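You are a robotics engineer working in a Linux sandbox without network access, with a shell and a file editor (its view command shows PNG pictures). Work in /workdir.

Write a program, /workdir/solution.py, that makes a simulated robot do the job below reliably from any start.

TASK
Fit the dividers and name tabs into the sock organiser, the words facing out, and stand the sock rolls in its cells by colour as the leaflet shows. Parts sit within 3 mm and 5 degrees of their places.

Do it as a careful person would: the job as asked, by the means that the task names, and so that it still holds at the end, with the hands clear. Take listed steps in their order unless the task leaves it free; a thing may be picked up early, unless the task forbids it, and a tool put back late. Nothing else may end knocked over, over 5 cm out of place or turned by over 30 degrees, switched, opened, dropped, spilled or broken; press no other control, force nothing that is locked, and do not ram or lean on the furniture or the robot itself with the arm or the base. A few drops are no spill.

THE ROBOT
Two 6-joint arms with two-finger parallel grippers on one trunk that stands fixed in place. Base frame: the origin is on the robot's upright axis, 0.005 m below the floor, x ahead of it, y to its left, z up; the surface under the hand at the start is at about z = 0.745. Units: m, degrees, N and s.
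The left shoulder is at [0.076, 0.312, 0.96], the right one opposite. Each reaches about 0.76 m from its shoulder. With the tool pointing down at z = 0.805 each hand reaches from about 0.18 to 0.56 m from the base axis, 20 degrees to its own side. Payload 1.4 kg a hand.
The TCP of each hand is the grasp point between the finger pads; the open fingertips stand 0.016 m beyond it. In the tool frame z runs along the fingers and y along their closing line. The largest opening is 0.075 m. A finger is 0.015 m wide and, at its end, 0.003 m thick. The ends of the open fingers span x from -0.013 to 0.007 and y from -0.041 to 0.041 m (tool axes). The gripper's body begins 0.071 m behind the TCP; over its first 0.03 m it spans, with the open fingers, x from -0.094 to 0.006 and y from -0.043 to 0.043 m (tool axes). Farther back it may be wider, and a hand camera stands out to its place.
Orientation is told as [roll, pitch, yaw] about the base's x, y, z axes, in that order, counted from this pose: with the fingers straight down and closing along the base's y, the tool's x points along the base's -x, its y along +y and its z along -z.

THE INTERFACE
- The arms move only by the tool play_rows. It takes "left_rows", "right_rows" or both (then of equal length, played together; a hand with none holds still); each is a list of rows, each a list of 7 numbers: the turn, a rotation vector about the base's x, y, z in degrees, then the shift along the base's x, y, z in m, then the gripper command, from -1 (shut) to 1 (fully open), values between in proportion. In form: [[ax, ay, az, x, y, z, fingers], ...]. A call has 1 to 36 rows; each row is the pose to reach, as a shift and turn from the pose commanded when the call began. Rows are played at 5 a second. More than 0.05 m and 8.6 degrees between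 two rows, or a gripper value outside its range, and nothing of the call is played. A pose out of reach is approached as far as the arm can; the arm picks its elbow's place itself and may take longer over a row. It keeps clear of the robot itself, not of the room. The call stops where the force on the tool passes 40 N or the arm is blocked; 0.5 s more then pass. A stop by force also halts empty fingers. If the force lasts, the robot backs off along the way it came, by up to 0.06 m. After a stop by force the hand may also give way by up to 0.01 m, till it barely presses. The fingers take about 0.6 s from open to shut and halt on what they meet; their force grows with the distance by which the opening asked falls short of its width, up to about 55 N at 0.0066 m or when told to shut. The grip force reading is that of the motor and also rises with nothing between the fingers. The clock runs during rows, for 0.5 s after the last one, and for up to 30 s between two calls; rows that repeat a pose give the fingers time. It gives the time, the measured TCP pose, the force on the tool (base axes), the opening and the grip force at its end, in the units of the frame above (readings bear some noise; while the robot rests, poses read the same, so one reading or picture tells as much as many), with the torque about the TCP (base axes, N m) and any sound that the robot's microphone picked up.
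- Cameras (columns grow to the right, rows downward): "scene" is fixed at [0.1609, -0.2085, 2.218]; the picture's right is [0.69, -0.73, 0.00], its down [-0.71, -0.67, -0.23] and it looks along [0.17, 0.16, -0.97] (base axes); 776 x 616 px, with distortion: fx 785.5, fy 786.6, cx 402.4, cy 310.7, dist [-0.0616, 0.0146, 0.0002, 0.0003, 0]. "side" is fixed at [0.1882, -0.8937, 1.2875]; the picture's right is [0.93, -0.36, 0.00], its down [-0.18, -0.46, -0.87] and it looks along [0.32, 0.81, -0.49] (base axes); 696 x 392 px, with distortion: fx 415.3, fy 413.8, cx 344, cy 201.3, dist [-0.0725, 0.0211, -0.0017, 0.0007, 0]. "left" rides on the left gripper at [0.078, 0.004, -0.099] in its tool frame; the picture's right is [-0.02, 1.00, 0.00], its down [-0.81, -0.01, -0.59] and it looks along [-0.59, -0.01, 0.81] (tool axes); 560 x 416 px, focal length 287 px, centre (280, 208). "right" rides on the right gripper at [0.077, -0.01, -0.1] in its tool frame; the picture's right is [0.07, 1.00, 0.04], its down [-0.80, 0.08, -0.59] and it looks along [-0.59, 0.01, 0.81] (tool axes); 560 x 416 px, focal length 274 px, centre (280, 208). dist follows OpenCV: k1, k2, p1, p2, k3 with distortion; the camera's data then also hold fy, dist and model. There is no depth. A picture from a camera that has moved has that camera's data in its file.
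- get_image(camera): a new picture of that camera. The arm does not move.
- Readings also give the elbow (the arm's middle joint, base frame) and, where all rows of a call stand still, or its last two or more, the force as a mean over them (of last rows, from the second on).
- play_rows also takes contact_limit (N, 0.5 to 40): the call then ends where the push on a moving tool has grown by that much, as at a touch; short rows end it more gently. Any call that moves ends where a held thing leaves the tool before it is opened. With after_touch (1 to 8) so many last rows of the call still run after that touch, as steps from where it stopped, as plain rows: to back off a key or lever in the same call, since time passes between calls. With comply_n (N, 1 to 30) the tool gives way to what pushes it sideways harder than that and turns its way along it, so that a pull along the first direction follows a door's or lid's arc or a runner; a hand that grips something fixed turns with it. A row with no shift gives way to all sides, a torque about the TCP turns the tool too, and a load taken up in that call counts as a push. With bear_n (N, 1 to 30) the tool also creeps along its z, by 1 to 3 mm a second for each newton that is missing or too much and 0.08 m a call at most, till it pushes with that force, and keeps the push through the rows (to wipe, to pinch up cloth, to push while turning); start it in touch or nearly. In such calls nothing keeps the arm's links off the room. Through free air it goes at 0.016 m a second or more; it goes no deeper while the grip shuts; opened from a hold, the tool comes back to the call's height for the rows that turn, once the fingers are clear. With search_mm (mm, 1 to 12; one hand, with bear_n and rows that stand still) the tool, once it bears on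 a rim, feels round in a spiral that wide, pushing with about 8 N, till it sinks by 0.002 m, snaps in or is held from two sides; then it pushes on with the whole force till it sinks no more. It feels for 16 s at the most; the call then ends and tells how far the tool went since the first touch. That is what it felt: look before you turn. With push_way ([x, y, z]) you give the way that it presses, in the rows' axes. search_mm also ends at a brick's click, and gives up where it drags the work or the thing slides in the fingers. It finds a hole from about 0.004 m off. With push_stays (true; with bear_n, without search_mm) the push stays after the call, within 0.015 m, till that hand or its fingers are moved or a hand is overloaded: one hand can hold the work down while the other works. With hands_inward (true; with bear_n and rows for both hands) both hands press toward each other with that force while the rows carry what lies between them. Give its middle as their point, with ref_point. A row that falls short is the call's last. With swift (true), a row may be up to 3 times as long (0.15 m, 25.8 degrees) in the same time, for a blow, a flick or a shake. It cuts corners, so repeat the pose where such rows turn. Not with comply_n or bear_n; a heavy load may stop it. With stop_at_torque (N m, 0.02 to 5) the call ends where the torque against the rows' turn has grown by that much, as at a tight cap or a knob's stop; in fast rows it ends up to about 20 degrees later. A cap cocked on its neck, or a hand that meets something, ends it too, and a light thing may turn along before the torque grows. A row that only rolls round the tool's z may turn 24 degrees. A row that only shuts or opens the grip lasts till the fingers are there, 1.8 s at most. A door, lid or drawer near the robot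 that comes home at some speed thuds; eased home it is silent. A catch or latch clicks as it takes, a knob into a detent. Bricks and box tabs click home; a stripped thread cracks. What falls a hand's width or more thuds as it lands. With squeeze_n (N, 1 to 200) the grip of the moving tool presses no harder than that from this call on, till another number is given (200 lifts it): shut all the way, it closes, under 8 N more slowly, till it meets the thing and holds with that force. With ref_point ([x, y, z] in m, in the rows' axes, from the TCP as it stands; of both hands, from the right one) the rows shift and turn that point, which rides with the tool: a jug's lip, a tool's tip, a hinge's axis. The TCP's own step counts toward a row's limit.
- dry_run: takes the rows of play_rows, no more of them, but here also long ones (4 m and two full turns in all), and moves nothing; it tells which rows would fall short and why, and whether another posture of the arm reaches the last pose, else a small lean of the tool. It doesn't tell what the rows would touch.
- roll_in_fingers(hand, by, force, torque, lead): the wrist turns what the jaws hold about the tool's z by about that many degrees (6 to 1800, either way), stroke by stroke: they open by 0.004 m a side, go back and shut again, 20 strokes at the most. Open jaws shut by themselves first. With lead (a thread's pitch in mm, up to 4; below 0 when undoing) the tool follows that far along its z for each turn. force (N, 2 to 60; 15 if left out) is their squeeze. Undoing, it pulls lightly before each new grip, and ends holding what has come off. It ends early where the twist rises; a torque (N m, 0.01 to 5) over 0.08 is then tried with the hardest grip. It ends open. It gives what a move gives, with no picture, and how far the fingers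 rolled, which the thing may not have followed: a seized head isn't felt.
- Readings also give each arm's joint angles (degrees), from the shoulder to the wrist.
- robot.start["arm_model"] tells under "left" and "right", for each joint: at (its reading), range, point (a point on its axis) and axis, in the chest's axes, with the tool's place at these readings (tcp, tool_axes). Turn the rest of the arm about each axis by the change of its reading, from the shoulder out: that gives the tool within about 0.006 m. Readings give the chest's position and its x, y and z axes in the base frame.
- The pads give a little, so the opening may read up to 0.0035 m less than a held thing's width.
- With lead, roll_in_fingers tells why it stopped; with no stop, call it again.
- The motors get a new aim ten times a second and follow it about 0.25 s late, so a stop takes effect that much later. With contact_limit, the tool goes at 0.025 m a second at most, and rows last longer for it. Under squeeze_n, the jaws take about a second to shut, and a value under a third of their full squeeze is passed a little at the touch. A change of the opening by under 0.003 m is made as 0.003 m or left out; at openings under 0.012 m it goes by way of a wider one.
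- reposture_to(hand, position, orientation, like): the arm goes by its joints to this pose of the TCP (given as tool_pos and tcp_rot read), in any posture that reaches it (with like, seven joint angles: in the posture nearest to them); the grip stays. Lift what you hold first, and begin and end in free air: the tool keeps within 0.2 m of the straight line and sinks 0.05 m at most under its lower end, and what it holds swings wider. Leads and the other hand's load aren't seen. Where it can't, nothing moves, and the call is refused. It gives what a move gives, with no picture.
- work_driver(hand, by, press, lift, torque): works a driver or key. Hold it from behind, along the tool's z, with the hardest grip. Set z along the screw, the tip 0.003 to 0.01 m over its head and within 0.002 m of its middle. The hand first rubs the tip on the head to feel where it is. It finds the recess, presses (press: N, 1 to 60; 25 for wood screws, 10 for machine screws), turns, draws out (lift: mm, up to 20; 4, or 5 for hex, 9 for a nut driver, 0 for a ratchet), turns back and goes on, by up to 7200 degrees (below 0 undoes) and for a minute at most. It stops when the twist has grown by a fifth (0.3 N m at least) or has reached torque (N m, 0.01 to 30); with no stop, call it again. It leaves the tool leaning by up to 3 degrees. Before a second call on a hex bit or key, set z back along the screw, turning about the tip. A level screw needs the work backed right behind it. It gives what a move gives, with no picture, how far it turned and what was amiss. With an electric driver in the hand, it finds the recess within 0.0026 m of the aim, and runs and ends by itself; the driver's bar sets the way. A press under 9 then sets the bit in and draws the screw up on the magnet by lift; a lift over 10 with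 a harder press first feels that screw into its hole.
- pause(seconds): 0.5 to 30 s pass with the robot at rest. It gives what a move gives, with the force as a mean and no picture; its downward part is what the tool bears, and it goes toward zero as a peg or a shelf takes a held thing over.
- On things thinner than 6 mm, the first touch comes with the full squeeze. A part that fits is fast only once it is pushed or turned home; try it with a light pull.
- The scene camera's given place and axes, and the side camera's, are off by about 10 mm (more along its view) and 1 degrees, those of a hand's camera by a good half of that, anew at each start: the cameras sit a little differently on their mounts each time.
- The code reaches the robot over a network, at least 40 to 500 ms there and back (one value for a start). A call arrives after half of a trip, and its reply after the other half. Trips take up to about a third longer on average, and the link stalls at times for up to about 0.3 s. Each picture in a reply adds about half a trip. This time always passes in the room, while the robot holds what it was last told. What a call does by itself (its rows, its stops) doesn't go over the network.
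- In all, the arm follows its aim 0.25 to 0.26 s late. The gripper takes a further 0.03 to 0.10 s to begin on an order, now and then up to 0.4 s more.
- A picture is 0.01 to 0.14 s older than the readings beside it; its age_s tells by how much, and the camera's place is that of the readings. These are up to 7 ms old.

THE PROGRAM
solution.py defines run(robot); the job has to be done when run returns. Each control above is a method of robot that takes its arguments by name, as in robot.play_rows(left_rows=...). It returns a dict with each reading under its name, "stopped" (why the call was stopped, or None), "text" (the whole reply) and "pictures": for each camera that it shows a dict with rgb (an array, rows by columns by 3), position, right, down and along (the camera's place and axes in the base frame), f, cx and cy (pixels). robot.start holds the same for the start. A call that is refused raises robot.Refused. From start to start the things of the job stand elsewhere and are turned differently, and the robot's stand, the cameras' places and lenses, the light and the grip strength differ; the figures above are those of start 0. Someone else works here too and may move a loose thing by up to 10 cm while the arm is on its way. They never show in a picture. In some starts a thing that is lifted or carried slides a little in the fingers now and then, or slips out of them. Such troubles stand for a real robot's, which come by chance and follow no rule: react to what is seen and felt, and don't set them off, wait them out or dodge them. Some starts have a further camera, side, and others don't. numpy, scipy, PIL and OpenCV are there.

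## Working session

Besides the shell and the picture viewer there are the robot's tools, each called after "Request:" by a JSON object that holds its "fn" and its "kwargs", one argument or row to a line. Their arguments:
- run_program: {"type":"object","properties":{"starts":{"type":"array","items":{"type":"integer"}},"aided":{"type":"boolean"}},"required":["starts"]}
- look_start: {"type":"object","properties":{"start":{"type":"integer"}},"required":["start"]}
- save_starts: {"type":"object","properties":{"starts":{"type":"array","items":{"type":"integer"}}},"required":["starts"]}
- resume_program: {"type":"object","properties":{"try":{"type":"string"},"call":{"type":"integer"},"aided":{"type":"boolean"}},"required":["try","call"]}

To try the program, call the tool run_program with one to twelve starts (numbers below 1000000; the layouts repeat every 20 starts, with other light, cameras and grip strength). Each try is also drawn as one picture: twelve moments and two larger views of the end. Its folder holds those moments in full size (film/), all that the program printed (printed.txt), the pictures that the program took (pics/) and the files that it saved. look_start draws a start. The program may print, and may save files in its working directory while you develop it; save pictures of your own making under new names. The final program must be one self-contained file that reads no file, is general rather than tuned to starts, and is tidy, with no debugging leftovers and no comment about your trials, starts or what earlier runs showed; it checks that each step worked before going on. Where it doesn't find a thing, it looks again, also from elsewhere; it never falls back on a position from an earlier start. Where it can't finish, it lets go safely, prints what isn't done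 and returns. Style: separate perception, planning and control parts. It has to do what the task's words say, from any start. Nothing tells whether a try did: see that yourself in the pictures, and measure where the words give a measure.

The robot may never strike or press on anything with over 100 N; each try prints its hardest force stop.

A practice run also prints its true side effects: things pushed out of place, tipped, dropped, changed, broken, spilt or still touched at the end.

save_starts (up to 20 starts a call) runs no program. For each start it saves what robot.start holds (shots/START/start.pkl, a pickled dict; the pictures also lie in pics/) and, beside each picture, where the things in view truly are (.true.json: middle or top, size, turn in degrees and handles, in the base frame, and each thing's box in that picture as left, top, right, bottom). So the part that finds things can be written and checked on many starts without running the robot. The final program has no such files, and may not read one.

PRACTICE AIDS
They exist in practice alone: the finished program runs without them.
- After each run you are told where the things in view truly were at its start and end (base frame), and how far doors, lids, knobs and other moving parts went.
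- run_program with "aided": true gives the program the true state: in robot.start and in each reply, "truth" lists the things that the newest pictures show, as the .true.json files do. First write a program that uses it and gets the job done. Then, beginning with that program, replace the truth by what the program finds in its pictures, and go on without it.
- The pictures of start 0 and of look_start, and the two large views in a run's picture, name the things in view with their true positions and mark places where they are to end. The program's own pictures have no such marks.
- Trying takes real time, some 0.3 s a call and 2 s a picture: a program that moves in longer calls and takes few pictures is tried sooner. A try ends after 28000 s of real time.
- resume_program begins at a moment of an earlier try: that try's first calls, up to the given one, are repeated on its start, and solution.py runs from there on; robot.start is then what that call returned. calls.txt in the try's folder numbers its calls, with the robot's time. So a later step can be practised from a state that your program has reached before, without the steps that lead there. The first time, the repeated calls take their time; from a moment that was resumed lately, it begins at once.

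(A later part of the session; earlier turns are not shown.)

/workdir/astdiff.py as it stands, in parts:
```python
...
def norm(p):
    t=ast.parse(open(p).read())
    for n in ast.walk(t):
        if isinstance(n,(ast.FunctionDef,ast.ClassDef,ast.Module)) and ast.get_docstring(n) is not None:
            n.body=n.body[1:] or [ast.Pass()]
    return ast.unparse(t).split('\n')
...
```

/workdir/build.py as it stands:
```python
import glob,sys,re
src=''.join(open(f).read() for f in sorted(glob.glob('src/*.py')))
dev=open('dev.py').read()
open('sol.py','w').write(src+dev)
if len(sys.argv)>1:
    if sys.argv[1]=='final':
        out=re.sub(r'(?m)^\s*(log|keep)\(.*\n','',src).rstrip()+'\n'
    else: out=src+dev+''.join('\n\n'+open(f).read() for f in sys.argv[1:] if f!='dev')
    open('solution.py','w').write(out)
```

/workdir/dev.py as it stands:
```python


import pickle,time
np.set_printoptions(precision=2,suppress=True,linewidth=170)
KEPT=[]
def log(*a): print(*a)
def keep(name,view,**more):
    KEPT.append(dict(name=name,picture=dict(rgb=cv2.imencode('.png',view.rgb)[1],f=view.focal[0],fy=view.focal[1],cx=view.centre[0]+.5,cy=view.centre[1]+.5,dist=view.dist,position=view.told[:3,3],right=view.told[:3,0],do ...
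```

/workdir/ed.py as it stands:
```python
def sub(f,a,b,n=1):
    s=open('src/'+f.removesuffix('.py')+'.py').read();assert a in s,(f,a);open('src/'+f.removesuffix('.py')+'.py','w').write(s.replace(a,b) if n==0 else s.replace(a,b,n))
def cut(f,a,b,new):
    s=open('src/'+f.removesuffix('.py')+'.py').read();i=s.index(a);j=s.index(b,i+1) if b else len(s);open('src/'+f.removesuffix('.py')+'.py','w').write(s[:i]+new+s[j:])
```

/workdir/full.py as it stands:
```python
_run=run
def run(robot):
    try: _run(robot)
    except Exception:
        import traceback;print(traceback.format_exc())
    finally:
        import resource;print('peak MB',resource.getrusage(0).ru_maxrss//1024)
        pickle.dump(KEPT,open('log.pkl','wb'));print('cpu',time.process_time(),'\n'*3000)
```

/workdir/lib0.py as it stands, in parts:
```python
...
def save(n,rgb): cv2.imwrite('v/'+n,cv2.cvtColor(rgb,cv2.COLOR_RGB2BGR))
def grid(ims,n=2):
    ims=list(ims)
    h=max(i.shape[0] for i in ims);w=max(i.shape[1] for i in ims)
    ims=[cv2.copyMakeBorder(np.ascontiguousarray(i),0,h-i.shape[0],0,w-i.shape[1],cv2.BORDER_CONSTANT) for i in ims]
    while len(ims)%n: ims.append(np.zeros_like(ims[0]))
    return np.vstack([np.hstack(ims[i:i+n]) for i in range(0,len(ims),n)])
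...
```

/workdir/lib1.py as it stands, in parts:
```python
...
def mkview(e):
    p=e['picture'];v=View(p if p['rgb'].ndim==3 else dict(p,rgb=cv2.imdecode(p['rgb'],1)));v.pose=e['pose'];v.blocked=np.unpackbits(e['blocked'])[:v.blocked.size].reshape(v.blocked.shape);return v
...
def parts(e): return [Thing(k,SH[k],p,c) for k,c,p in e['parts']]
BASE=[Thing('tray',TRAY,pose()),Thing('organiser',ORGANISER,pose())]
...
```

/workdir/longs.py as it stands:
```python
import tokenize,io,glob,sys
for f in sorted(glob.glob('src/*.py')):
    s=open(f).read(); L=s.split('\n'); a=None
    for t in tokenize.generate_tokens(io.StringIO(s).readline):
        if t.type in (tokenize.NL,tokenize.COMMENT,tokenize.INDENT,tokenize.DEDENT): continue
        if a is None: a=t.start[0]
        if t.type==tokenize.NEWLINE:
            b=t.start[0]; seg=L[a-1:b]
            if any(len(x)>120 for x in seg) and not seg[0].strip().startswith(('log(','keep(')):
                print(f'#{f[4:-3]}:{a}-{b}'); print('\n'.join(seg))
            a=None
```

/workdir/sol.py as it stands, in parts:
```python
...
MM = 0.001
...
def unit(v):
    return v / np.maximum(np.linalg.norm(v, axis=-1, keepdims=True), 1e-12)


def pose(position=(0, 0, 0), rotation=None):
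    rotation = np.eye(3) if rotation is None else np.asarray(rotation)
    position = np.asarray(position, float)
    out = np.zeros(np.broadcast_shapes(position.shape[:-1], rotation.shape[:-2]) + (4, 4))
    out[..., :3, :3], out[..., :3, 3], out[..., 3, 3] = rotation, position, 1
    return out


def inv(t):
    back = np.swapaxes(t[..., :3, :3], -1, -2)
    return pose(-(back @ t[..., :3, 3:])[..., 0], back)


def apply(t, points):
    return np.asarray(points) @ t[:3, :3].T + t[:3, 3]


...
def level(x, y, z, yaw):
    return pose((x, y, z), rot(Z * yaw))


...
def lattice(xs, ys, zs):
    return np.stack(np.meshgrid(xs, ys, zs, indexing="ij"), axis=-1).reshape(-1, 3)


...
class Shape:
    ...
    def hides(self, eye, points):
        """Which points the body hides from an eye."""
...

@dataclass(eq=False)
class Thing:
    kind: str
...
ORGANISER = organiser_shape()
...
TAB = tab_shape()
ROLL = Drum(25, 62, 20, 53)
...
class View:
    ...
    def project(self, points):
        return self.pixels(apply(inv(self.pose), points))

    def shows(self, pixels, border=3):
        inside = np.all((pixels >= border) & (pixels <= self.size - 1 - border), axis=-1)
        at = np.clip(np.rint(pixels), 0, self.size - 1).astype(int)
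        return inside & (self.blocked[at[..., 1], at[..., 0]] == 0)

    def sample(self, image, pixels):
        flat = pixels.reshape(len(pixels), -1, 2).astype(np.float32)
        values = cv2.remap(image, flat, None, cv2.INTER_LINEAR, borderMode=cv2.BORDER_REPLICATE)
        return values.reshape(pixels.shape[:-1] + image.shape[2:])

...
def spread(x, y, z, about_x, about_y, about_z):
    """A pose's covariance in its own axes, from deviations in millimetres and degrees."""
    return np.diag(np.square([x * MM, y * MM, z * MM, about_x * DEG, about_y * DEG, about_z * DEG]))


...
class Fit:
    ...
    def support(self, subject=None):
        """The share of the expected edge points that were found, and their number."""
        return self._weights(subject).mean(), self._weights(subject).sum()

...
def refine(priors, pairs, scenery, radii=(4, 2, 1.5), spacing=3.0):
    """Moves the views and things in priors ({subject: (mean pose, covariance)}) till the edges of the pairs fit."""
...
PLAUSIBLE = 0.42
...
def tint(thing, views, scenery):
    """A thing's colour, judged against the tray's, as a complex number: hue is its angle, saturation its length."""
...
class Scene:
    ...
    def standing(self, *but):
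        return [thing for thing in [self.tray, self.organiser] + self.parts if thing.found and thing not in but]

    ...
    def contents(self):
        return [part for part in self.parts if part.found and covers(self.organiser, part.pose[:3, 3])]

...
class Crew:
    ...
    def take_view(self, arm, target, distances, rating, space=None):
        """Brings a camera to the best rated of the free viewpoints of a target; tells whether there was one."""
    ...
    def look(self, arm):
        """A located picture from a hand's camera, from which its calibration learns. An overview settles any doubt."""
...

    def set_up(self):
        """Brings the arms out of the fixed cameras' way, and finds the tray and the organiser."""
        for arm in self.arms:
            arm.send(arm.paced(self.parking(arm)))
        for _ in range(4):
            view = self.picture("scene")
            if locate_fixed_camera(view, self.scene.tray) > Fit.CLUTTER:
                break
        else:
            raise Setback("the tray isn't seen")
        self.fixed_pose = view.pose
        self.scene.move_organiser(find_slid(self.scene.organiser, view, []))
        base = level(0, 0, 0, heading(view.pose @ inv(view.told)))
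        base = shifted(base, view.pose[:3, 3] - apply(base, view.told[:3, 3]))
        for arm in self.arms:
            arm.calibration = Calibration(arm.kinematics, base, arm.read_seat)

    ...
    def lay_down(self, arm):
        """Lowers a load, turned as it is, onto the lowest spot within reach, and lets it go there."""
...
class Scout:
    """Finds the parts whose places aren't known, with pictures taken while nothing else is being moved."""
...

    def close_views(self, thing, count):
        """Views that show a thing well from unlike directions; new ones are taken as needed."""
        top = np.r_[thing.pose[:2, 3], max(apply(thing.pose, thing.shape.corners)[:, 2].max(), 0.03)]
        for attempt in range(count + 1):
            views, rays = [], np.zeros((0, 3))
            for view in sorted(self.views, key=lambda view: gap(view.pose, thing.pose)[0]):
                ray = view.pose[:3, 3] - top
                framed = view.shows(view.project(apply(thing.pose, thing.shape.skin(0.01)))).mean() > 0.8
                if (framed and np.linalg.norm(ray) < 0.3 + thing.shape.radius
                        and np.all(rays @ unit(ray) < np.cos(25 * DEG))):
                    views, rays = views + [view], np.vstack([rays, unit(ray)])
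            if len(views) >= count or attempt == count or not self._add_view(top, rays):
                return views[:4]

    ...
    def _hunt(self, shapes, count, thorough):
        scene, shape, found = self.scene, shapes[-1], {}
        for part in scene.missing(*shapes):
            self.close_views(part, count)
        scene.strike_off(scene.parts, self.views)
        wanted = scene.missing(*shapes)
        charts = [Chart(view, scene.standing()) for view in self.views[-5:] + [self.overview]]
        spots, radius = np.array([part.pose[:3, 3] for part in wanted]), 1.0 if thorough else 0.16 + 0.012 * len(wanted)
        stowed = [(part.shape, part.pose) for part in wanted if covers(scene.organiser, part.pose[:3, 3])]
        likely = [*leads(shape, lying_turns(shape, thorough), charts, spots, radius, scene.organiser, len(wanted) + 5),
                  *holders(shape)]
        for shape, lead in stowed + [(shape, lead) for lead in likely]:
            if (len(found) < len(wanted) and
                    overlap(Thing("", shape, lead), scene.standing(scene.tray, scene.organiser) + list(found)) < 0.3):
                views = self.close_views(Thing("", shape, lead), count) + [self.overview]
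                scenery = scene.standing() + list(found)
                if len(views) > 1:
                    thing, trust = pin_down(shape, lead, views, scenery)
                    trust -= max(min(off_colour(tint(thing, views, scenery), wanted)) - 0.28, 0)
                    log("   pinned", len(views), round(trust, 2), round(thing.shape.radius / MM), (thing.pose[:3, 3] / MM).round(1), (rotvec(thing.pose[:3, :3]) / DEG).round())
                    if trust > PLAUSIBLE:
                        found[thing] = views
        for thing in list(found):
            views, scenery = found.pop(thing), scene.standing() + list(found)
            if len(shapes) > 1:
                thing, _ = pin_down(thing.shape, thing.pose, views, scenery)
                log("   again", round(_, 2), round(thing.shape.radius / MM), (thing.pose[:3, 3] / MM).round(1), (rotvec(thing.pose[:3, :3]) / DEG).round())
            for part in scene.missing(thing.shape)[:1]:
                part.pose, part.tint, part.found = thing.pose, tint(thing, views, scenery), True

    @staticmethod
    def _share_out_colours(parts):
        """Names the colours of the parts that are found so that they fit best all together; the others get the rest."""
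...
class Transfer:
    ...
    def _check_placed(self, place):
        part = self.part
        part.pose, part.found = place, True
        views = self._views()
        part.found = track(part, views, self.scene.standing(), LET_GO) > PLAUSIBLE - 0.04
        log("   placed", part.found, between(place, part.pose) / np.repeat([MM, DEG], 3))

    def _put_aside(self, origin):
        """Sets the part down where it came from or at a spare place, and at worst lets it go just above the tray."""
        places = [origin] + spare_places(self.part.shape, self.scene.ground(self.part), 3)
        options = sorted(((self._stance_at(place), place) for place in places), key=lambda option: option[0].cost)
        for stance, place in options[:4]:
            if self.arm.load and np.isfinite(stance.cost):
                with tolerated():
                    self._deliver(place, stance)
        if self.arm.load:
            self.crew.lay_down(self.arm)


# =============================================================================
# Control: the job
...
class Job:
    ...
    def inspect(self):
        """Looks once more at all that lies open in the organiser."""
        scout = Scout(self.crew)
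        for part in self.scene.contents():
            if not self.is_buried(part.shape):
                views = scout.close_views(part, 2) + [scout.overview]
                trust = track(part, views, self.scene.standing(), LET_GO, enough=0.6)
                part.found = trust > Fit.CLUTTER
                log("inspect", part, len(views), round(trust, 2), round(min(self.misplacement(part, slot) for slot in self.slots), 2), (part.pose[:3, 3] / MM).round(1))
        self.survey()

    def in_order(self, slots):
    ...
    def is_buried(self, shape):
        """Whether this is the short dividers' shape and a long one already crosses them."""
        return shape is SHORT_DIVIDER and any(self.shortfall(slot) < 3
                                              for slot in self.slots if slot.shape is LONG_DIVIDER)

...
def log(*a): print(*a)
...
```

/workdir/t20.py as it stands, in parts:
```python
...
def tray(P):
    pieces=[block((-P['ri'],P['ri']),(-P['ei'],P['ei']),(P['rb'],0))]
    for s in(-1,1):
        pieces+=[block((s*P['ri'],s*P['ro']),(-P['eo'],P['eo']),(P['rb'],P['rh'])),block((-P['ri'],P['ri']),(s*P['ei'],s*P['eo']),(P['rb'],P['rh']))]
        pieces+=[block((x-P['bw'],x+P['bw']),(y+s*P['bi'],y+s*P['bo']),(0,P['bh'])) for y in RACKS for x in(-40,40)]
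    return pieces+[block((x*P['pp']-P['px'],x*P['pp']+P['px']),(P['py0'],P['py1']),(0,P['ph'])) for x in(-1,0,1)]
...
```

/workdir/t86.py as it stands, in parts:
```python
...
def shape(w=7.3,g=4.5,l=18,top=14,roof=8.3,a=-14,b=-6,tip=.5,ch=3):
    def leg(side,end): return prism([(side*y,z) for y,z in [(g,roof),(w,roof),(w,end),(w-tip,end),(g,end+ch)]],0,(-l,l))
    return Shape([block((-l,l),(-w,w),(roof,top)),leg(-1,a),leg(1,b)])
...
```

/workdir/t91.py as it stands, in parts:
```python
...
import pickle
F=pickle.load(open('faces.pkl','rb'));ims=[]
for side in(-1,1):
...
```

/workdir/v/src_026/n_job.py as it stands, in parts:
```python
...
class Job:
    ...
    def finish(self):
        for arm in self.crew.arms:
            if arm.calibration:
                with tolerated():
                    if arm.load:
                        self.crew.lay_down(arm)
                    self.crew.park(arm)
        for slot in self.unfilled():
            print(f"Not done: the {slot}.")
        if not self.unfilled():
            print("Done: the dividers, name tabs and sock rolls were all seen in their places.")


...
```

View /workdir/v/a.png

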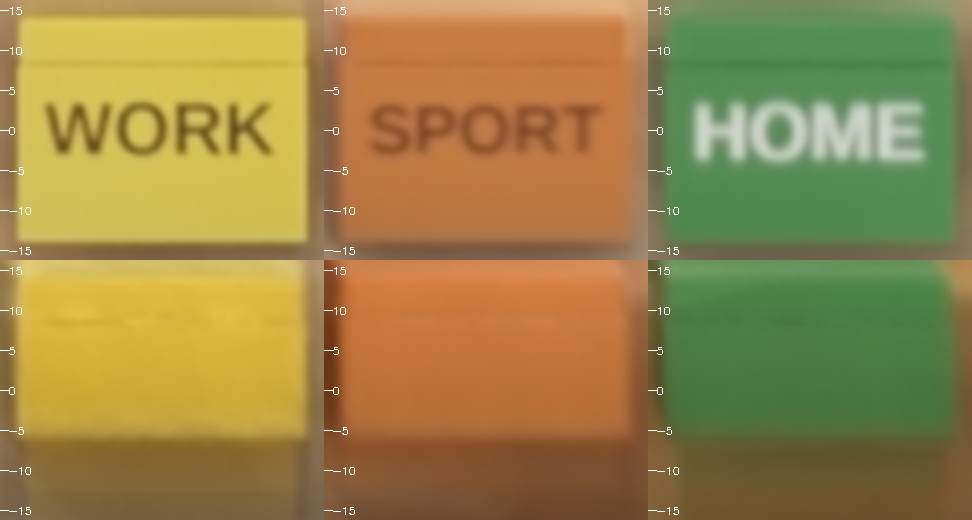

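```bash
cd /workdir && cat > t92.py <<'E'
from lib1 import *
import pickle
F=pickle.load(open('faces.pkl','rb'))
zi=lambda z:[int(round((k+16)*2)) for k in z];xi=np.arange(14,67,2)
R=[]
for e in F:
    L=np.log(e['rgb'].astype(float).sum(axis=2)+30)[xi];V=e['vis'][xi]
    W,B=zi([-2,-1,0,1,2]),zi([6,11])
    ok=V[:,W+B].all(axis=1)
    if ok.sum()<8: continue
    band=np.median(abs(L[ok][:,W]-L[ok][:,B].mean(axis=1,keepdims=True)).max(axis=1))
    band2=np.median(abs(L[ok][:,W]-L[ok][:,B[:1]]).max(axis=1))
    both=ok[2:]&ok[:-2]
    st=np.median(abs(L[2:]-L[:-2])[both][:,W].mean(axis=1)) if both.sum()>3 else np.nan
    rx=np.linalg.norm(e['px'][0]-e['px'][1])/40;a=unit(e['px'][0]-e['px'][1]);d=e['px'][2]-e['px'][3];rz=abs(a[0]*d[1]-a[1]*d[0])/32
    R.append((e['side'],rz,rx,ok.mean(),band,band2,st,['yellow','orange','green'].index(e['colour'])));e['m']=R[-1]
R=np.array(R)
for lo,hi in((0,.15),(.15,.25),(.25,.35),(.35,.5),(.5,.7),(.7,9)):
  for side in(-1,1):
    S=R[(R[:,0]==side)&(R[:,1]>=lo)&(R[:,1]<hi)]
    q=[0,2,10,50] if side<0 else [50,90,98,100]
    print(lo,'front' if side<0 else 'back ',len(S),*[np.nanpercentile(S[:,k],q) for k in(4,5,6)])
E
python3 t92.py
```

```text
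0 front 292 [0.01 0.04 0.07 0.14] [0.01 0.03 0.07 0.11] [0.   0.01 0.02 0.04]
0 back  538 [0.15 0.38 0.6  1.25] [0.13 0.35 0.5  1.19] [0.05 0.13 0.24 0.27]
0.15 front 242 [0.03 0.08 0.11 0.22] [0.01 0.06 0.09 0.19] [0.01 0.01 0.03 0.06]
0.15 back  176 [0.11 0.22 0.31 0.41] [0.09 0.17 0.24 0.31] [0.03 0.06 0.07 0.12]
0.25 front 347 [0.01 0.03 0.18 0.27] [0.01 0.04 0.15 0.29] [0.   0.01 0.03 0.07]
0.25 back  153 [0.12 0.23 0.31 0.48] [0.11 0.19 0.27 0.4 ] [0.02 0.05 0.1  0.17]
0.35 front 319 [0.   0.04 0.19 0.3 ] [0.   0.04 0.17 0.31] [0.   0.01 0.03 0.08]
0.35 back  238 [0.15 0.21 0.28 0.5 ] [0.12 0.18 0.23 0.35] [0.02 0.05 0.12 0.26]
0.5 front 173 [0.01 0.02 0.19 0.34] [0.01 0.01 0.2  0.34] [0.   0.   0.03 0.1 ]
0.5 back  272 [0.14 0.19 0.24 0.3 ] [0.11 0.15 0.19 0.36] [0.02 0.04 0.16 0.44]
0.7 front 720 [0.01 0.14 0.24 0.48] [0.01 0.15 0.24 0.48] [0.   0.02 0.07 0.2 ]
0.7 back  171 [0.12 0.22 0.3  0.48] [0.08 0.17 0.21 0.32] [0.02 0.03 0.07 0.4 ]
```

```bash
cd /workdir && cat >> t92.py <<'E'
G=[e for e in F if 'm' in e and e['m'][1]>.3 and np.isfinite(e['m'][6])]
def tile(e):
    im=e['rgb'].copy();im[~e['vis']]//=3
    im=cv2.resize(im.transpose(1,0,2)[::-1],(140,112));cv2.putText(im,f"{e['run'][1:3]}_{e['run'][-3:]}:{e['n']} {e['m'][6]:.2f}",(2,108),0,.38,(255,255,255));return im
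fr=sorted([e for e in G if e['side']<0],key=lambda e:e['m'][6]);bk=sorted([e for e in G if e['side']>0],key=lambda e:-e['m'][6])
save('a.png',grid([tile(e) for e in fr[:189:7]+bk[:54:3]],9))
E
python3 t92.py >/dev/null
```

```text
(no output)
```

View /workdir/v/a.png

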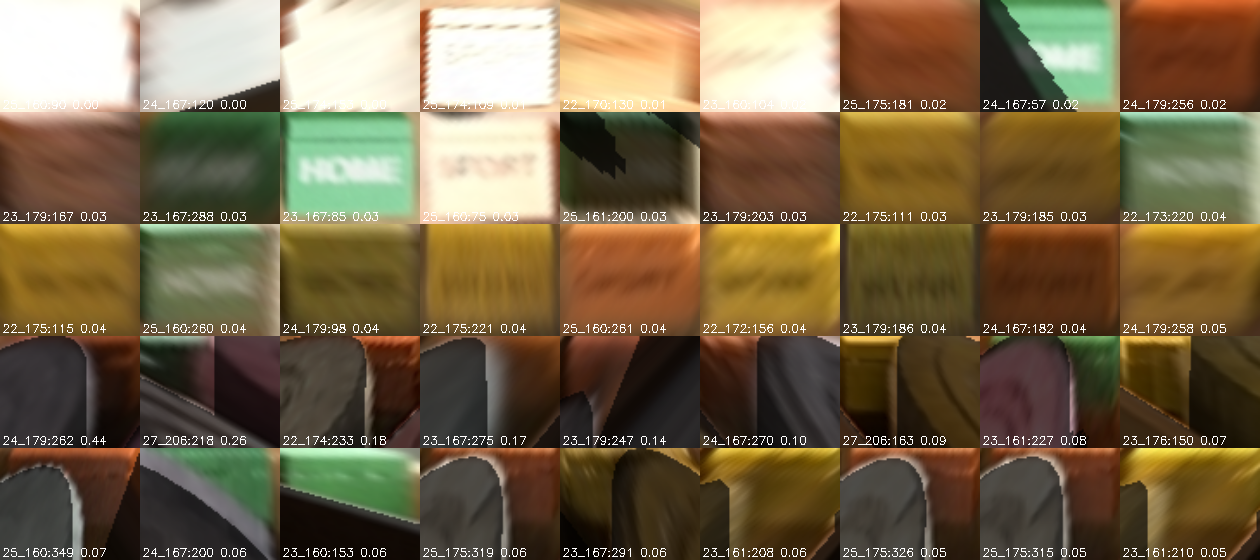

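```bash
cd /workdir && cat > t93.py <<'E'
from lib1 import *
import pickle,sys
F=pickle.load(open('faces.pkl','rb'))
def feats(e,zs,xs):
    zi=[int(round((k+16)*2)) for k in zs];xi=[int(round((k+20)*2)) for k in xs]
    rgb=e['rgb'][np.ix_(xi,zi)].reshape(-1,3).astype(float);V=e['vis'][np.ix_(xi,zi)].ravel()
    if V.mean()<.97 or np.median(rgb.min(axis=1))>190: return None
    g=lattice(xs,[1],zs);L=np.log(rgb.sum(axis=1)+30)
    r=L-g@np.linalg.lstsq(g,L,rcond=None)[0]
    return np.mean(abs(r))
for zs,xs in((np.arange(-4,7.1),np.arange(-14,14.1)),(np.arange(-3,12.1),np.arange(-14,14.1))):
  R=[]
  for e in F:
    m=feats(e,zs,xs);e['m']=None
    if m is None: continue
    res=e['f']*MM/np.linalg.norm(e['eye'])*abs(unit(e['eye'])[1]);R.append((e['side'],res,m));e['m']=R[-1]
  R=np.array(R)
  for lo,hi in((0,.2),(.2,.3),(.3,.4),(.4,.5),(.5,.7),(.7,1),(1,9)):
    S=R[(R[:,1]>=lo)&(R[:,1]<hi)];a,b=S[S[:,0]<0,2],S[S[:,0]>0,2]
    print(lo,len(a),(np.percentile(a,[0,1,3,10,50])*1000).round(),len(b),(np.percentile(b,[50,90,97,99,100])*1000).round())
  print()
  if len(zs)==12:
    G=[e for e in F if e['m'] and e['m'][1]>.4]
    def tile(e):
        im=e['rgb'].copy();im[~e['vis']]//=3
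        im=cv2.resize(im.transpose(1,0,2)[::-1],(140,112));cv2.putText(im,f"{e['run'][1:3]}_{e['run'][-3:]}:{e['n']} {e['m'][2]*1000:.0f}",(2,108),0,.38,(255,255,255));return im
    fr=sorted([e for e in G if e['side']<0],key=lambda e:e['m'][2]);bk=sorted([e for e in G if e['side']>0],key=lambda e:-e['m'][2])
    save('a.png',grid([tile(e) for e in fr[:36:2]+bk[:18:2]],9))
E
python3 t93.py
```

```text
0 583 [ 7. 14. 21. 28. 50.] 637 [ 53. 125. 176. 226. 302.]
0.2 383 [16. 25. 30. 36. 63.] 156 [28. 42. 46. 52. 62.]
0.3 211 [24. 29. 33. 44. 80.] 79 [23. 29. 34. 36. 38.]
0.4 127 [38. 47. 50. 55. 92.] 87 [20. 28. 34. 35. 37.]
0.5 142 [38. 49. 51. 63. 99.] 110 [20. 28. 34. 65. 71.]
0.7 146 [ 55.  59.  63.  81. 116.] 13 [22. 32. 34. 35. 35.]
1 268 [ 60.  92. 100. 121. 202.] 31 [12. 30. 50. 50. 50.]

0 580 [10. 17. 22. 28. 51.] 651 [ 54. 125. 169. 219. 246.]
0.2 382 [19. 24. 28. 36. 62.] 158 [ 32.  48.  57.  64. 109.]
0.3 213 [20. 27. 30. 44. 77.] 76 [29. 38. 46. 52. 65.]
0.4 125 [28. 36. 38. 48. 83.] 84 [26. 41. 53. 56. 58.]
0.5 146 [34. 36. 42. 50. 85.] 101 [26. 37. 47. 72. 73.]
0.7 143 [38. 41. 52. 71. 95.] 13 [30. 34. 37. 38. 38.]
1 263 [ 60.  71.  75. 102. 165.] 35 [ 25.  56.  71.  96. 109.]
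```

View /workdir/v/a.png

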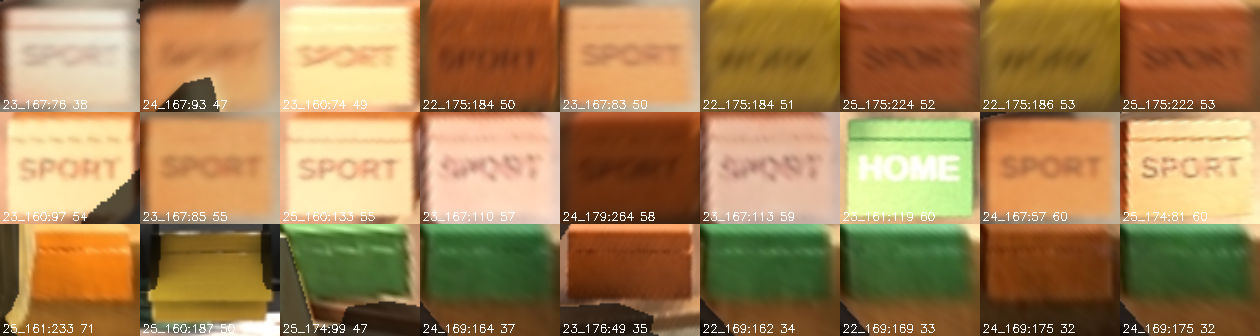

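```bash
cd /workdir && grep -n "log(" src/n_job.py src/l_scout.py | cut -c1-220; for r in runs/02[2-7]*/; do grep -h "inspect.*long\|inspect.*tab" $r/printed.txt | head -5 | awk -v r=$(basename $r) 'BEGIN{printf r": "}{ $1="";printf "%s |", substr($0,1,32)}END{print ""}'; done | sed 's/ name tab//g; s/ divider//g' | grep "|" | cut -c1-170
```

```text
src/n_job.py:77:            log("==", slot, "t", self.crew.clock, round(self.shortfall(slot), 2), "cpu", round(time.process_time()))
src/n_job.py:104:                log("inspect", part, len(views), round(trust, 2), round(min(self.misplacement(part, slot) for slot in self.slots), 2), (part.pose[:3, 3] / MM).round(1))
src/l_scout.py:63:                    log("   pinned", len(views), round(trust, 2), round(thing.shape.radius / MM), (thing.pose[:3, 3] / MM).round(1), (rotvec(thing.pose[:3, :3]) / DEG).round())
src/l_scout.py:70:                log("   again", round(_, 2), round(thing.shape.radius / MM), (thing.pose[:3, 3] / MM).round(1), (rotvec(thing.pose[:3, :3]) / DEG).round())
src/l_scout.py:83:        log("   tints", ' '.join(f"{p.colour}:{np.angle(p.tint) / DEG:.0f}/{abs(p.tint):.2f}" for p in found))
022_start169:  long 1 0.79 0.25 [-0.5  | long 2 0.76 0.39 [ -1.1 | green 3 0.67 0.44 [-13 | yellow 3 0.71 0.19 [-1 | orange 3 0.75 0.14 [-1 |
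022_start170:  long 1 0.61 0.31 [ 0.9  | long 1 0.61 0.2 [ 0.4 - | green 3 0.64 0.14 [-13 | yellow 3 0.75 0.36 [-1 | orange 3 0.74 0.21 [-1 |
022_start172:  long 2 0.79 0.13 [-15.1 | long 2 0.65 0.29 [-15.6 | green 3 0.66 0.23 [-15 | yellow 4 0.71 0.24 [-1 | orange 3 0.68 0.23 [-1 |
022_start173:  long 1 0.81 0.64 [-1.9  | long 3 0.66 0.6 [ -1.8  | yellow 3 0.69 0.6 [-13 | green 4 0.63 0.24 [-13 | orange 3 0.67 0.41 [-1 |
022_start174:  long 3 0.6 0.15 [ -0.4  | long 3 0.73 0.29 [-0.6  | green 3 0.63 0.23 [-13 | yellow 3 0.74 0.23 [-1 | orange 3 0.62 0.33 [-1 |
022_start175:  long 1 0.57 0.16 [-0.1  | long 3 0.76 0.29 [ -0.8 | yellow 3 0.61 0.29 [-1 | green 4 0.55 0.4 [-135 | orange 3 0.59 0.22 [-1 |
023_start160:  long 2 0.68 0.22 [-0.1  | long 3 0.59 0.44 [ -1.2 | yellow 3 0.72 0.27 [-1 | green 3 0.71 0.27 [-13 | orange 3 0.72 0.16 [-1 |
023_start161:  long 1 0.83 0.45 [ -1.3 | long 2 0.75 0.39 [ 1.1  | yellow 3 0.68 0.5 [-13 | orange 3 0.78 0.4 [-13 | green 3 0.55 0.38 [-13 |
023_start162:  long 1 0.62 0.3 [ 0.9 3 | long 3 0.72 0.16 [ -0.1 | yellow 3 0.61 0.21 [-1 | green 4 0.64 0.23 [-13 | orange 3 0.64 0.15 [-1 |
023_start167:  long 1 0.61 0.09 [-0.2  | long 3 0.62 0.31 [ -0.9 | yellow 3 0.64 0.34 [-1 | green 4 0.54 0.28 [-13 | orange 4 0.66 0.31 [-1 |
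023_start176:  long 2 0.65 0.27 [ 0.6  | long 2 0.64 0.32 [ 0.7  | orange 3 0.79 0.27 [-1 | yellow 3 0.81 0.18 [-1 | green 3 0.73 0.46 [-13 |
023_start179:  long 1 0.82 0.31 [ -0.8 | long 3 0.64 0.19 [-0.5  | green 3 0.55 0.53 [-13 | yellow 3 0.63 0.19 [-1 | orange 4 0.64 0.15 [-1 |
024_start167:  long 2 0.58 0.12 [ -0.2 | long 3 0.66 0.24 [-0.5  | yellow 3 0.71 0.36 [-1 | green 3 0.6 0.48 [-134 | orange 3 0.69 0.31 [-1 |
024_start169:  long 1 0.77 0.29 [-0.2  | long 3 0.76 0.14 [ -0.3 | green 3 0.62 0.38 [-13 | yellow 3 0.73 0.18 [-1 | orange 3 0.7 0.23 [-13 |
024_start176:  long 3 0.63 0.14 [ 0.4  | long 3 0.73 0.15 [ 0.1  | orange 3 0.66 0.7 [-13 | green 3 0.64 0.36 [-13 | yellow 3 0.67 0.46 [-1 |
024_start179:  long 3 0.54 0.17 [ 0. 3 | long 2 0.7 0.2 [ 0.6 -3 | yellow 3 0.56 0.12 [-1 | green 3 0.59 0.18 [-13 | orange 3 0.65 0.33 [-1 |
025_start160:  long 3 0.61 0.08 [-0.1  | long 3 0.67 0.17 [ -0.2 | yellow 3 0.66 0.18 [-1 |
025_start161:  long 1 0.82 0.27 [-18.  | long 3 0.84 0.15 [-16.5 | yellow 3 0.8 0.33 [-15 | orange 3 0.72 0.28 [-1 | green 3 0.63 0.23 [-15 |
025_start174:  long 1 0.62 0.1 [15.5 8 | long 3 0.72 0.19 [ 15.6 | yellow 3 0.75 0.19 [-1 | green 3 0.48 0.3 [-120 | orange 4 0.47 0.63 [-1 |
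025_start175:  long 2 0.75 0.51 [ -1.5 | long 2 0.62 0.27 [-0.1  | yellow 3 0.56 0.64 [-1 | orange 3 0.46 0.17 [-1 | green 3 0.6 0.31 [-135 |
027_start204:  long 1 0.48 0.19 [ 0.3  | long 2 0.71 0.24 [ 0.7  | orange 3 0.67 0.18 [-1 | green 3 0.65 0.2 [-135 | yellow 3 0.72 0.25 [-1 |
027_start206:  long 1 0.85 0.51 [ 1.3  | long 1 0.8 0.38 [ 0.7 3 | yellow 3 0.69 0.18 [-1 | orange 3 0.66 0.43 [-1 | green 3 0.59 0.61 [-13 |
```

```bash
cd /workdir && python3 - <<'E'
from ed import *
sub('f_find','''@dataclass
class Doubt:''','''def lettering(tab, view, scenery):
    """How much (-1 to 1) a view speaks for a tab's word being where its pose has it, rather than on the other face.

    The face toward the camera counts as lettered where its middle departs from an even shading.
    """
    likeness, others = Thing(tab.kind, TAB, tab.pose), [other for other in scenery if other is not tab]
    fit = refine({likeness: (tab.pose, spread(1, 1, 1, 1, 1, 1))}, [(view, likeness)], others)
    eye = apply(inv(likeness.pose), view.pose[:3, 3])
    patch = lattice(np.arange(-14, 15), [np.sign(eye[1]) * 7.5], np.arange(-4, 8)) * MM
    points = apply(likeness.pose, patch)
    seen = view.shows(view.project(points))
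    for other in others:
        seen &= ~other.shape.hides(apply(inv(other.pose), view.pose[:3, 3]), apply(inv(other.pose), points))
    rgb = view.sample(view.rgb, view.project(points)).astype(float)
    if fit.support()[0] < Fit.CLUTTER or seen.mean() < 0.97 or np.median(rgb.min(axis=1)) > 190:
        return 0.0
    shade = np.log(rgb.sum(axis=1) + 30)
    unevenness = np.abs(shade - patch @ np.linalg.lstsq(patch, shade, rcond=None)[0]).mean()
    pixels_per_mm = view.focal[0] * MM * abs(eye[1]) / (eye @ eye)
    return np.log2(np.clip(unevenness / 0.042, 0.5, 2)) * np.clip((pixels_per_mm - 0.3) / 0.3, 0, 1)


@dataclass
class Doubt:''')
sub('l_crew','''    def set_up(self):''','''    def read_word(self, tab, views):
        """Makes sure which face of a tab bears the word, adding to the views as needed, and corrects its pose."""
        def rating(_, cameras):
            eyes = apply(inv(tab.pose), cameras[:, :3, 3])
            earlier = unit(np.array([apply(inv(tab.pose), view.pose[:3, 3]) for view in views]))
            return 0.25 * abs(eyes[:, 1]) / (eyes ** 2).sum(axis=1) - 0.4 * (unit(eyes) @ earlier.T).max(axis=1) ** 9

        evidence = sum(lettering(tab, view, self.scene.standing()) for view in views)
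        top = np.r_[tab.pose[:2, 3], max(apply(tab.pose, TAB.corners)[:, 2].max(), 0.03)]
        for arm in 2 * self.arms[::1 if top[1] > 0 else -1]:
            if not -1.2 < evidence < 0.7:
                break
            if self.take_view(arm, top, (0.16, 0.27), rating):
                views.append(self.look(arm))
                evidence += lettering(tab, views[-1], self.scene.standing())
        log("   word", tab, len(views), round(evidence, 2), "!! flipped" * int(evidence < -0.4))
        if evidence < -0.4:
            tab.pose = tab.pose @ level(0, 0, 0, np.pi)

    def set_up(self):''')
sub('l_scout','''thing.pose, tint(thing, views, scenery), True
''','''thing.pose, tint(thing, views, scenery), True
                if part.shape is TAB:
                    self.crew.read_word(part, self.views)
''')
sub('l_scout','''    def close_views(self, thing, count):
        """Views that show a thing well from unlike directions; new ones are taken as needed."""''','''    def close_views(self, thing, count, share=0.8):
        """Views that show this share of a thing from unlike directions; new ones are taken as needed."""''')
sub('l_scout','.mean() > 0.8','.mean() > share')
sub('m_move','''LET_GO) > PLAUSIBLE - 0.04
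''','''LET_GO) > PLAUSIBLE - 0.04
        if part.found and part.shape is TAB:
            self.crew.read_word(part, views)
''')
sub('m_move','''        """Sets the part down where it came from or at a spare place, and at worst lets it go just above the tray."""
''','''        """Sets the part down where it came from or at a spare place, and at worst lets it go just above the tray.

        A tab is then looked for anew, since it may have been taken to lie another way round.
        """
''')
sub('m_move','''            self.crew.lay_down(self.arm)
''','''            self.crew.lay_down(self.arm)
        if self.part.shape is TAB:
            self.part.found = False
''')
sub('n_job','''        for part in self.scene.contents():
            if not self.is_buried(part.shape):
                views = scout.close_views(part, 2) + [scout.overview]''','''        for part in reversed(self.scene.contents()):
            if not self.is_buried(part.shape):
                views = scout.close_views(part, 2, 0.8 if part.shape in (ROLL, TAB) else 0.45) + [scout.overview]''')
sub('n_job','''                part.found = trust > Fit.CLUTTER
''','''                part.found = trust > Fit.CLUTTER
                if part.found and part.shape is TAB:
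                    self.crew.read_word(part, scout.views)
''')
E
python3 build.py full.py; python3 longs.py; cat > t94.py <<'E'
from lib1 import *
import glob,pickle,sys,sol
sol.log=lambda *a:None
R=[];t0=time.time();calls=0
for f in sorted(glob.glob('runs/02[2-7]*/log.pkl'))[int(sys.argv[1])::2]:
    L=pickle.load(open(f,'rb'));run=f.split('/')[1]
    for n,e in enumerate(L):
        if e['name']!='look' or n%2: continue
        P=parts(e);tabs=[t for t in P if t.shape is TAB]
        if not tabs: continue
        v=mkview(e);sc=[BASE[0],Thing('o',ORGANISER,e['org'])]+P
        for t in tabs:
            a=lettering(t,v,sc);p=t.pose;t.pose=p@level(0,0,0,np.pi);b=lettering(t,v,sc);t.pose=p;calls+=2
            if a or b: R.append((a,b))
            if a<-.15 or b>.15: print(run,n,t.colour,round(a,2),round(b,2),(p[:3,3]*1000).round())
R=np.array(R);print(len(R),'right',np.percentile(R[:,0],[0,1,5,25,50,75]),'wrong',np.percentile(R[:,1],[25,50,75,95,99,100]),(time.time()-t0)/calls)
E
(timeout 560 python3 t94.py 0 > o0.txt 2>&1 & timeout 560 python3 t94.py 1 > o1.txt 2>&1; wait); tail -n 14 o0.txt o1.txt
```

```text
==> o0.txt <==
027_start204 58 orange 1.0 1.0 [  85. -390.   18.]
027_start204 78 orange 1.0 1.0 [  85. -390.   18.]
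027_start204 78 yellow 1.0 1.0 [   0. -390.   18.]
027_start204 92 yellow 0.61 0.57 [   0. -390.   18.]
027_start204 138 yellow 0.34 0.17 [-136.   67.   44.]
027_start204 140 yellow 0.34 0.17 [-136.   67.   44.]
027_start204 150 orange -0.87 -0.84 [-136.    0.   44.]
027_start204 152 orange -0.96 -0.91 [-136.    0.   44.]
027_start204 210 orange 1.0 1.0 [-136.    0.   44.]
027_start204 210 green 0.88 0.87 [-136.  -67.   44.]
027_start204 210 yellow 1.0 1.0 [-136.   67.   44.]
027_start204 224 orange 1.0 1.0 [-136.    0.   44.]
027_start204 224 yellow 0.92 0.91 [-136.   67.   44.]
294 right [-1.   -1.   -0.99 -0.01  0.3   1.  ] wrong [-0.01  0.12  1.    1.    1.    1.  ] 0.011508763515813378

==> o1.txt <==
027_start206 96 green 1.0 1.0 [  85. -390.   17.]
027_start206 108 green -0.96 -0.79 [-135.  -68.   44.]
027_start206 110 green -1.0 -1.0 [-135.  -68.   44.]
027_start206 112 green -1.0 -0.94 [-135.  -68.   44.]
027_start206 118 yellow 1.0 1.0 [  85. -390.   17.]
027_start206 136 green -0.2 -0.2 [-135.  -68.   44.]
027_start206 138 green -0.34 -0.35 [-135.  -68.   44.]
027_start206 140 green -0.53 -0.53 [-135.  -68.   44.]
027_start206 164 green -0.79 -0.79 [-135.  -68.   44.]
027_start206 168 green -0.85 -0.85 [-135.  -68.   44.]
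027_start206 178 green 0.23 0.21 [-135.  -68.   44.]
027_start206 180 green 0.34 0.31 [-135.  -68.   44.]
027_start206 182 green 0.31 0.29 [-135.  -68.   44.]
311 right [-1.   -1.   -0.99 -0.1   0.25  1.  ] wrong [-0.1   0.04  1.    1.    1.    1.  ] 0.01150655098128737
```

```bash
cd /workdir && python3 - <<'E'
from ed import *
sub('f_find','''    pixels_per_mm = view.focal[0] * MM * abs(eye[1]) / (eye @ eye)
    return np.log2(np.clip(unevenness / 0.042, 0.5, 2)) * np.clip((pixels_per_mm - 0.3) / 0.3, 0, 1)
''','''    lettered, pixels_per_mm = np.log2(np.clip(unevenness / 0.042, 0.5, 2)), view.focal[0] * MM * abs(eye[1]) / (eye @ eye)
    return -np.sign(eye[1]) * lettered * np.clip((pixels_per_mm - 0.3) / 0.3, 0, 1)
'''.replace("lettered, pixels_per_mm = np.log2(np.clip(unevenness / 0.042, 0.5, 2)), ","lettered = np.log2(np.clip(unevenness / 0.042, 0.5, 2))\n    pixels_per_mm = "))
E
python3 build.py full.py; python3 longs.py; sed -i "s/if e\['name'\]!='look' or n%2: continue/pass/; s/print(run,n,t.colour/print(run,n,e['name'],t.colour/" t94.py
(timeout 560 python3 t94.py 0 > o0.txt 2>&1 & timeout 560 python3 t94.py 1 > o1.txt 2>&1; wait); wc -l o0.txt o1.txt; tail -n 16 o0.txt o1.txt
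```

```text
  6 o0.txt
  6 o1.txt
 12 total
==> o0.txt <==
023_start162 120 look yellow -0.21 0.0 [ -39. -404.   10.]
023_start162 122 look yellow -0.24 0.0 [ -39. -404.   10.]
025_start160 187 look yellow -0.26 -0.08 [   3. -390.   69.]
025_start160 189 look yellow -0.26 0.08 [  -1. -390.   62.]
025_start174 84 look green -0.59 0.64 [ -74. -429.   14.]
681 right [-0.59 -0.12  0.01  0.22  0.56  1.  ] wrong [-0.99 -0.42 -0.08  0.    0.08  0.64] 0.010672725160056747

==> o1.txt <==
023_start167 76 look orange -0.15 0.0 [ 105. -355.    8.]
023_start167 87 look orange -0.28 0.32 [ 105. -355.    8.]
025_start161 233 look orange -0.75 0.77 [-153.  -24.   44.]
025_start161 235 look orange 0.0 0.52 [-153.  -24.   44.]
025_start175 196 look green -0.36 0.0 [-136.  -68.   44.]
701 right [-0.75 -0.06  0.01  0.22  0.74  1.  ] wrong [-1.   -0.54 -0.1   0.    0.05  0.77] 0.011116182153412358
```

```bash
cd /workdir && cat > flip.py <<'E'
_find=Scout.find_missing;_done=set()
def _flipping(self,thorough):
    _find(self,thorough)
    for p in self.scene.parts:
        if p.shape is TAB and p.found and p not in _done:
            _done.add(p);p.pose=p.pose@level(0,0,0,np.pi);log('!! belief reversed',p)
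Scout.find_missing=_flipping
E
python3 build.py full.py flip.py
```

```text
(no output)
```

Request:
{"fn": "run_program", "kwargs": {
  "starts": [206,204,205]
}}

```text
start 206: the program ran to its end; ended at 1783 s after 1132 calls; force stops 0; side effects: none; picture: runs/028_start206/film.png
truly, at the start (base frame, m): sock organiser middle [0.434, 0.02, 0.764], turned -91.0 degrees; short divider middle [0.43, -0.145, 0.76], turned 179.0 degrees; short divider middle [0.429, -0.187, 0.76], turned 179.0 degrees; short divider middle [0.428, -0.229, 0.76], turned 179.0 degrees; long divider middle [0.427, -0.271, 0.76], turned 179.0 degrees; long divider middle [0.426, -0.313, 0.76], turned 179.0 degrees; yellow name tab middle [0.457, -0.399, 0.75], turned -128.0 degrees; orange name tab middle [0.51, -0.372, 0.756], turned -91.0 degrees; green name tab middle [0.301, -0.386, 0.747], turned -175.0 degrees; yellow sock roll middle [0.492, 0.354, 0.769], turned -53.0 degrees; yellow sock roll middle [0.414, 0.264, 0.769], turned 10.0 degrees; blue sock roll middle [0.335, 0.343, 0.769], turned -85.0 degrees; blue sock roll middle [0.499, 0.272, 0.769], turned 164.0 degrees; white sock roll middle [0.404, 0.186, 0.769], turned -173.0 degrees; white sock roll middle [0.734, 0.324, 0.763], turned 100.0 degrees; red sock roll middle [0.306, 0.197, 0.769], turned -50.0 degrees
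truly, at the end (base frame, m): sock organiser middle [0.434, 0.02, 0.764], turned -91.0 degrees; short divider middle [0.367, 0.021, 0.768], turned -91.0 degrees; short divider middle [0.434, 0.02, 0.768], turned -91.0 degrees; short divider middle [0.501, 0.018, 0.768], turned -91.0 degrees; long divider middle [0.433, -0.014, 0.768], turned 179.0 degrees; long divider middle [0.435, 0.053, 0.768], turned 179.0 degrees; yellow name tab middle [0.3, 0.09, 0.782], turned -92.0 degrees; orange name tab middle [0.298, 0.022, 0.782], turned -91.0 degrees; green name tab middle [0.296, -0.044, 0.782], turned -91.0 degrees; yellow sock roll middle [0.334, 0.09, 0.777], turned 36.0 degrees; yellow sock roll middle [0.402, 0.087, 0.777], turned -20.0 degrees; blue sock roll middle [0.468, 0.085, 0.777], turned 104.0 degrees; blue sock roll middle [0.536, 0.084, 0.777], turned 163.0 degrees; white sock roll middle [0.4, 0.02, 0.777], turned 157.0 degrees; white sock roll middle [0.332, 0.021, 0.777], turned 69.0 degrees; red sock roll middle [0.533, 0.018, 0.777], turned -1.0 degrees

start 204: the program ran to its end; ended at 1553 s after 859 calls; force stops 0; side effects: none; picture: runs/028_start204/film.png
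truly, at the start (base frame, m): sock organiser middle [0.4, 0.093, 0.779], turned -85.0 degrees; short divider middle [0.414, -0.072, 0.775], turned -176.0 degrees; short divider middle [0.418, -0.113, 0.775], turned -175.0 degrees; short divider middle [0.422, -0.155, 0.775], turned -175.0 degrees; long divider middle [0.425, -0.197, 0.775], turned -175.0 degrees; long divider middle [0.429, -0.239, 0.775], turned -175.0 degrees; yellow name tab middle [0.434, -0.296, 0.771], turned -85.0 degrees; orange name tab middle [0.518, -0.288, 0.771], turned -85.0 degrees; green name tab middle [0.349, -0.303, 0.771], turned -85.0 degrees; yellow sock roll middle [0.263, 0.338, 0.784], turned 170.0 degrees; yellow sock roll middle [0.339, 0.433, 0.784], turned -159.0 degrees; blue sock roll middle [0.496, 0.422, 0.784], turned 99.0 degrees; blue sock roll middle [0.35, 0.329, 0.784], turned -102.0 degrees; white sock roll middle [0.266, 0.231, 0.784], turned -93.0 degrees; white sock roll middle [0.408, 0.369, 0.784], turned -143.0 degrees; red sock roll middle [0.269, 0.427, 0.784], turned 106.0 degrees
truly, at the end (base frame, m): sock organiser middle [0.4, 0.093, 0.779], turned -85.0 degrees; short divider middle [0.4, 0.093, 0.783], turned 95.0 degrees; short divider middle [0.333, 0.088, 0.783], turned 95.0 degrees; short divider middle [0.466, 0.099, 0.783], turned -85.0 degrees; long divider middle [0.403, 0.06, 0.783], turned -175.0 degrees; long divider middle [0.397, 0.126, 0.783], turned -175.0 degrees; yellow name tab middle [0.259, 0.149, 0.797], turned -85.0 degrees; orange name tab middle [0.265, 0.081, 0.797], turned -85.0 degrees; green name tab middle [0.27, 0.015, 0.797], turned -85.0 degrees; yellow sock roll middle [0.293, 0.15, 0.792], turned 100.0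 degrees; yellow sock roll middle [0.36, 0.157, 0.792], turned -140.0 degrees; blue sock roll middle [0.426, 0.162, 0.792], turned -151.0 degrees; blue sock roll middle [0.494, 0.167, 0.792], turned -72.0 degrees; white sock roll middle [0.3, 0.086, 0.792], turned -33.0 degrees; white sock roll middle [0.365, 0.092, 0.792], turned -14.0 degrees; red sock roll middle [0.5, 0.101, 0.792], turned 116.0 degrees

start 205: the program ran to its end; ended at 1873 s after 1097 calls; force stops 0; side effects: none; picture: runs/028_start205/film.png
truly, at the start (base frame, m): sock organiser middle [0.511, -0.007, 0.775], turned -96.0 degrees; short divider middle [0.494, -0.171, 0.771], turned 174.0 degrees; short divider middle [0.49, -0.213, 0.771], turned 174.0 degrees; short divider middle [0.485, -0.255, 0.771], turned 174.0 degrees; long divider middle [0.481, -0.296, 0.771], turned 174.0 degrees; long divider middle [0.476, -0.338, 0.771], turned 174.0 degrees; yellow name tab middle [0.461, -0.452, 0.75], turned -18.0 degrees; orange name tab middle [0.551, -0.364, 0.756], turned -6.0 degrees; green name tab middle [0.325, -0.383, 0.759], turned 71.0 degrees; yellow sock roll middle [0.406, 0.261, 0.78], turned -47.0 degrees; yellow sock roll middle [0.491, 0.244, 0.78], turned -128.0 degrees; blue sock roll middle [0.643, 0.167, 0.78], turned -39.0 degrees; blue sock roll middle [0.523, 0.335, 0.78], turned -115.0 degrees; white sock roll middle [0.397, 0.161, 0.78], turned -67.0 degrees; white sock roll middle [0.751, 0.388, 0.774], turned 125.0 degrees; red sock roll middle [0.611, 0.319, 0.78], turned -36.0 degrees
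truly, at the end (base frame, m): sock organiser middle [0.511, -0.007, 0.775], turned -96.0 degrees; short divider middle [0.444, 0.0, 0.779], turned -96.0 degrees; short divider middle [0.511, -0.007, 0.779], turned -96.0 degrees; short divider middle [0.577, -0.014, 0.779], turned -96.0 degrees; long divider middle [0.506, -0.041, 0.779], turned 174.0 degrees; long divider middle [0.514, 0.027, 0.779], turned 174.0 degrees; yellow name tab middle [0.384, 0.074, 0.793], turned -96.0 degrees; orange name tab middle [0.377, 0.006, 0.793], turned -97.0 degrees; green name tab middle [0.369, -0.061, 0.793], turned -97.0 degrees; yellow sock roll middle [0.487, 0.063, 0.788], turned -87.0 degrees; yellow sock roll middle [0.419, 0.07, 0.788], turned -148.0 degrees; blue sock roll middle [0.551, 0.056, 0.788], turned -100.0 degrees; blue sock roll middle [0.618, 0.05, 0.788], turned -126.0 degrees; white sock roll middle [0.477, -0.003, 0.788], turned -27.0 degrees; white sock roll middle [0.412, 0.002, 0.788], turned 30.0 degrees; red sock roll middle [0.544, -0.011, 0.788], turned -76.0 degrees
```

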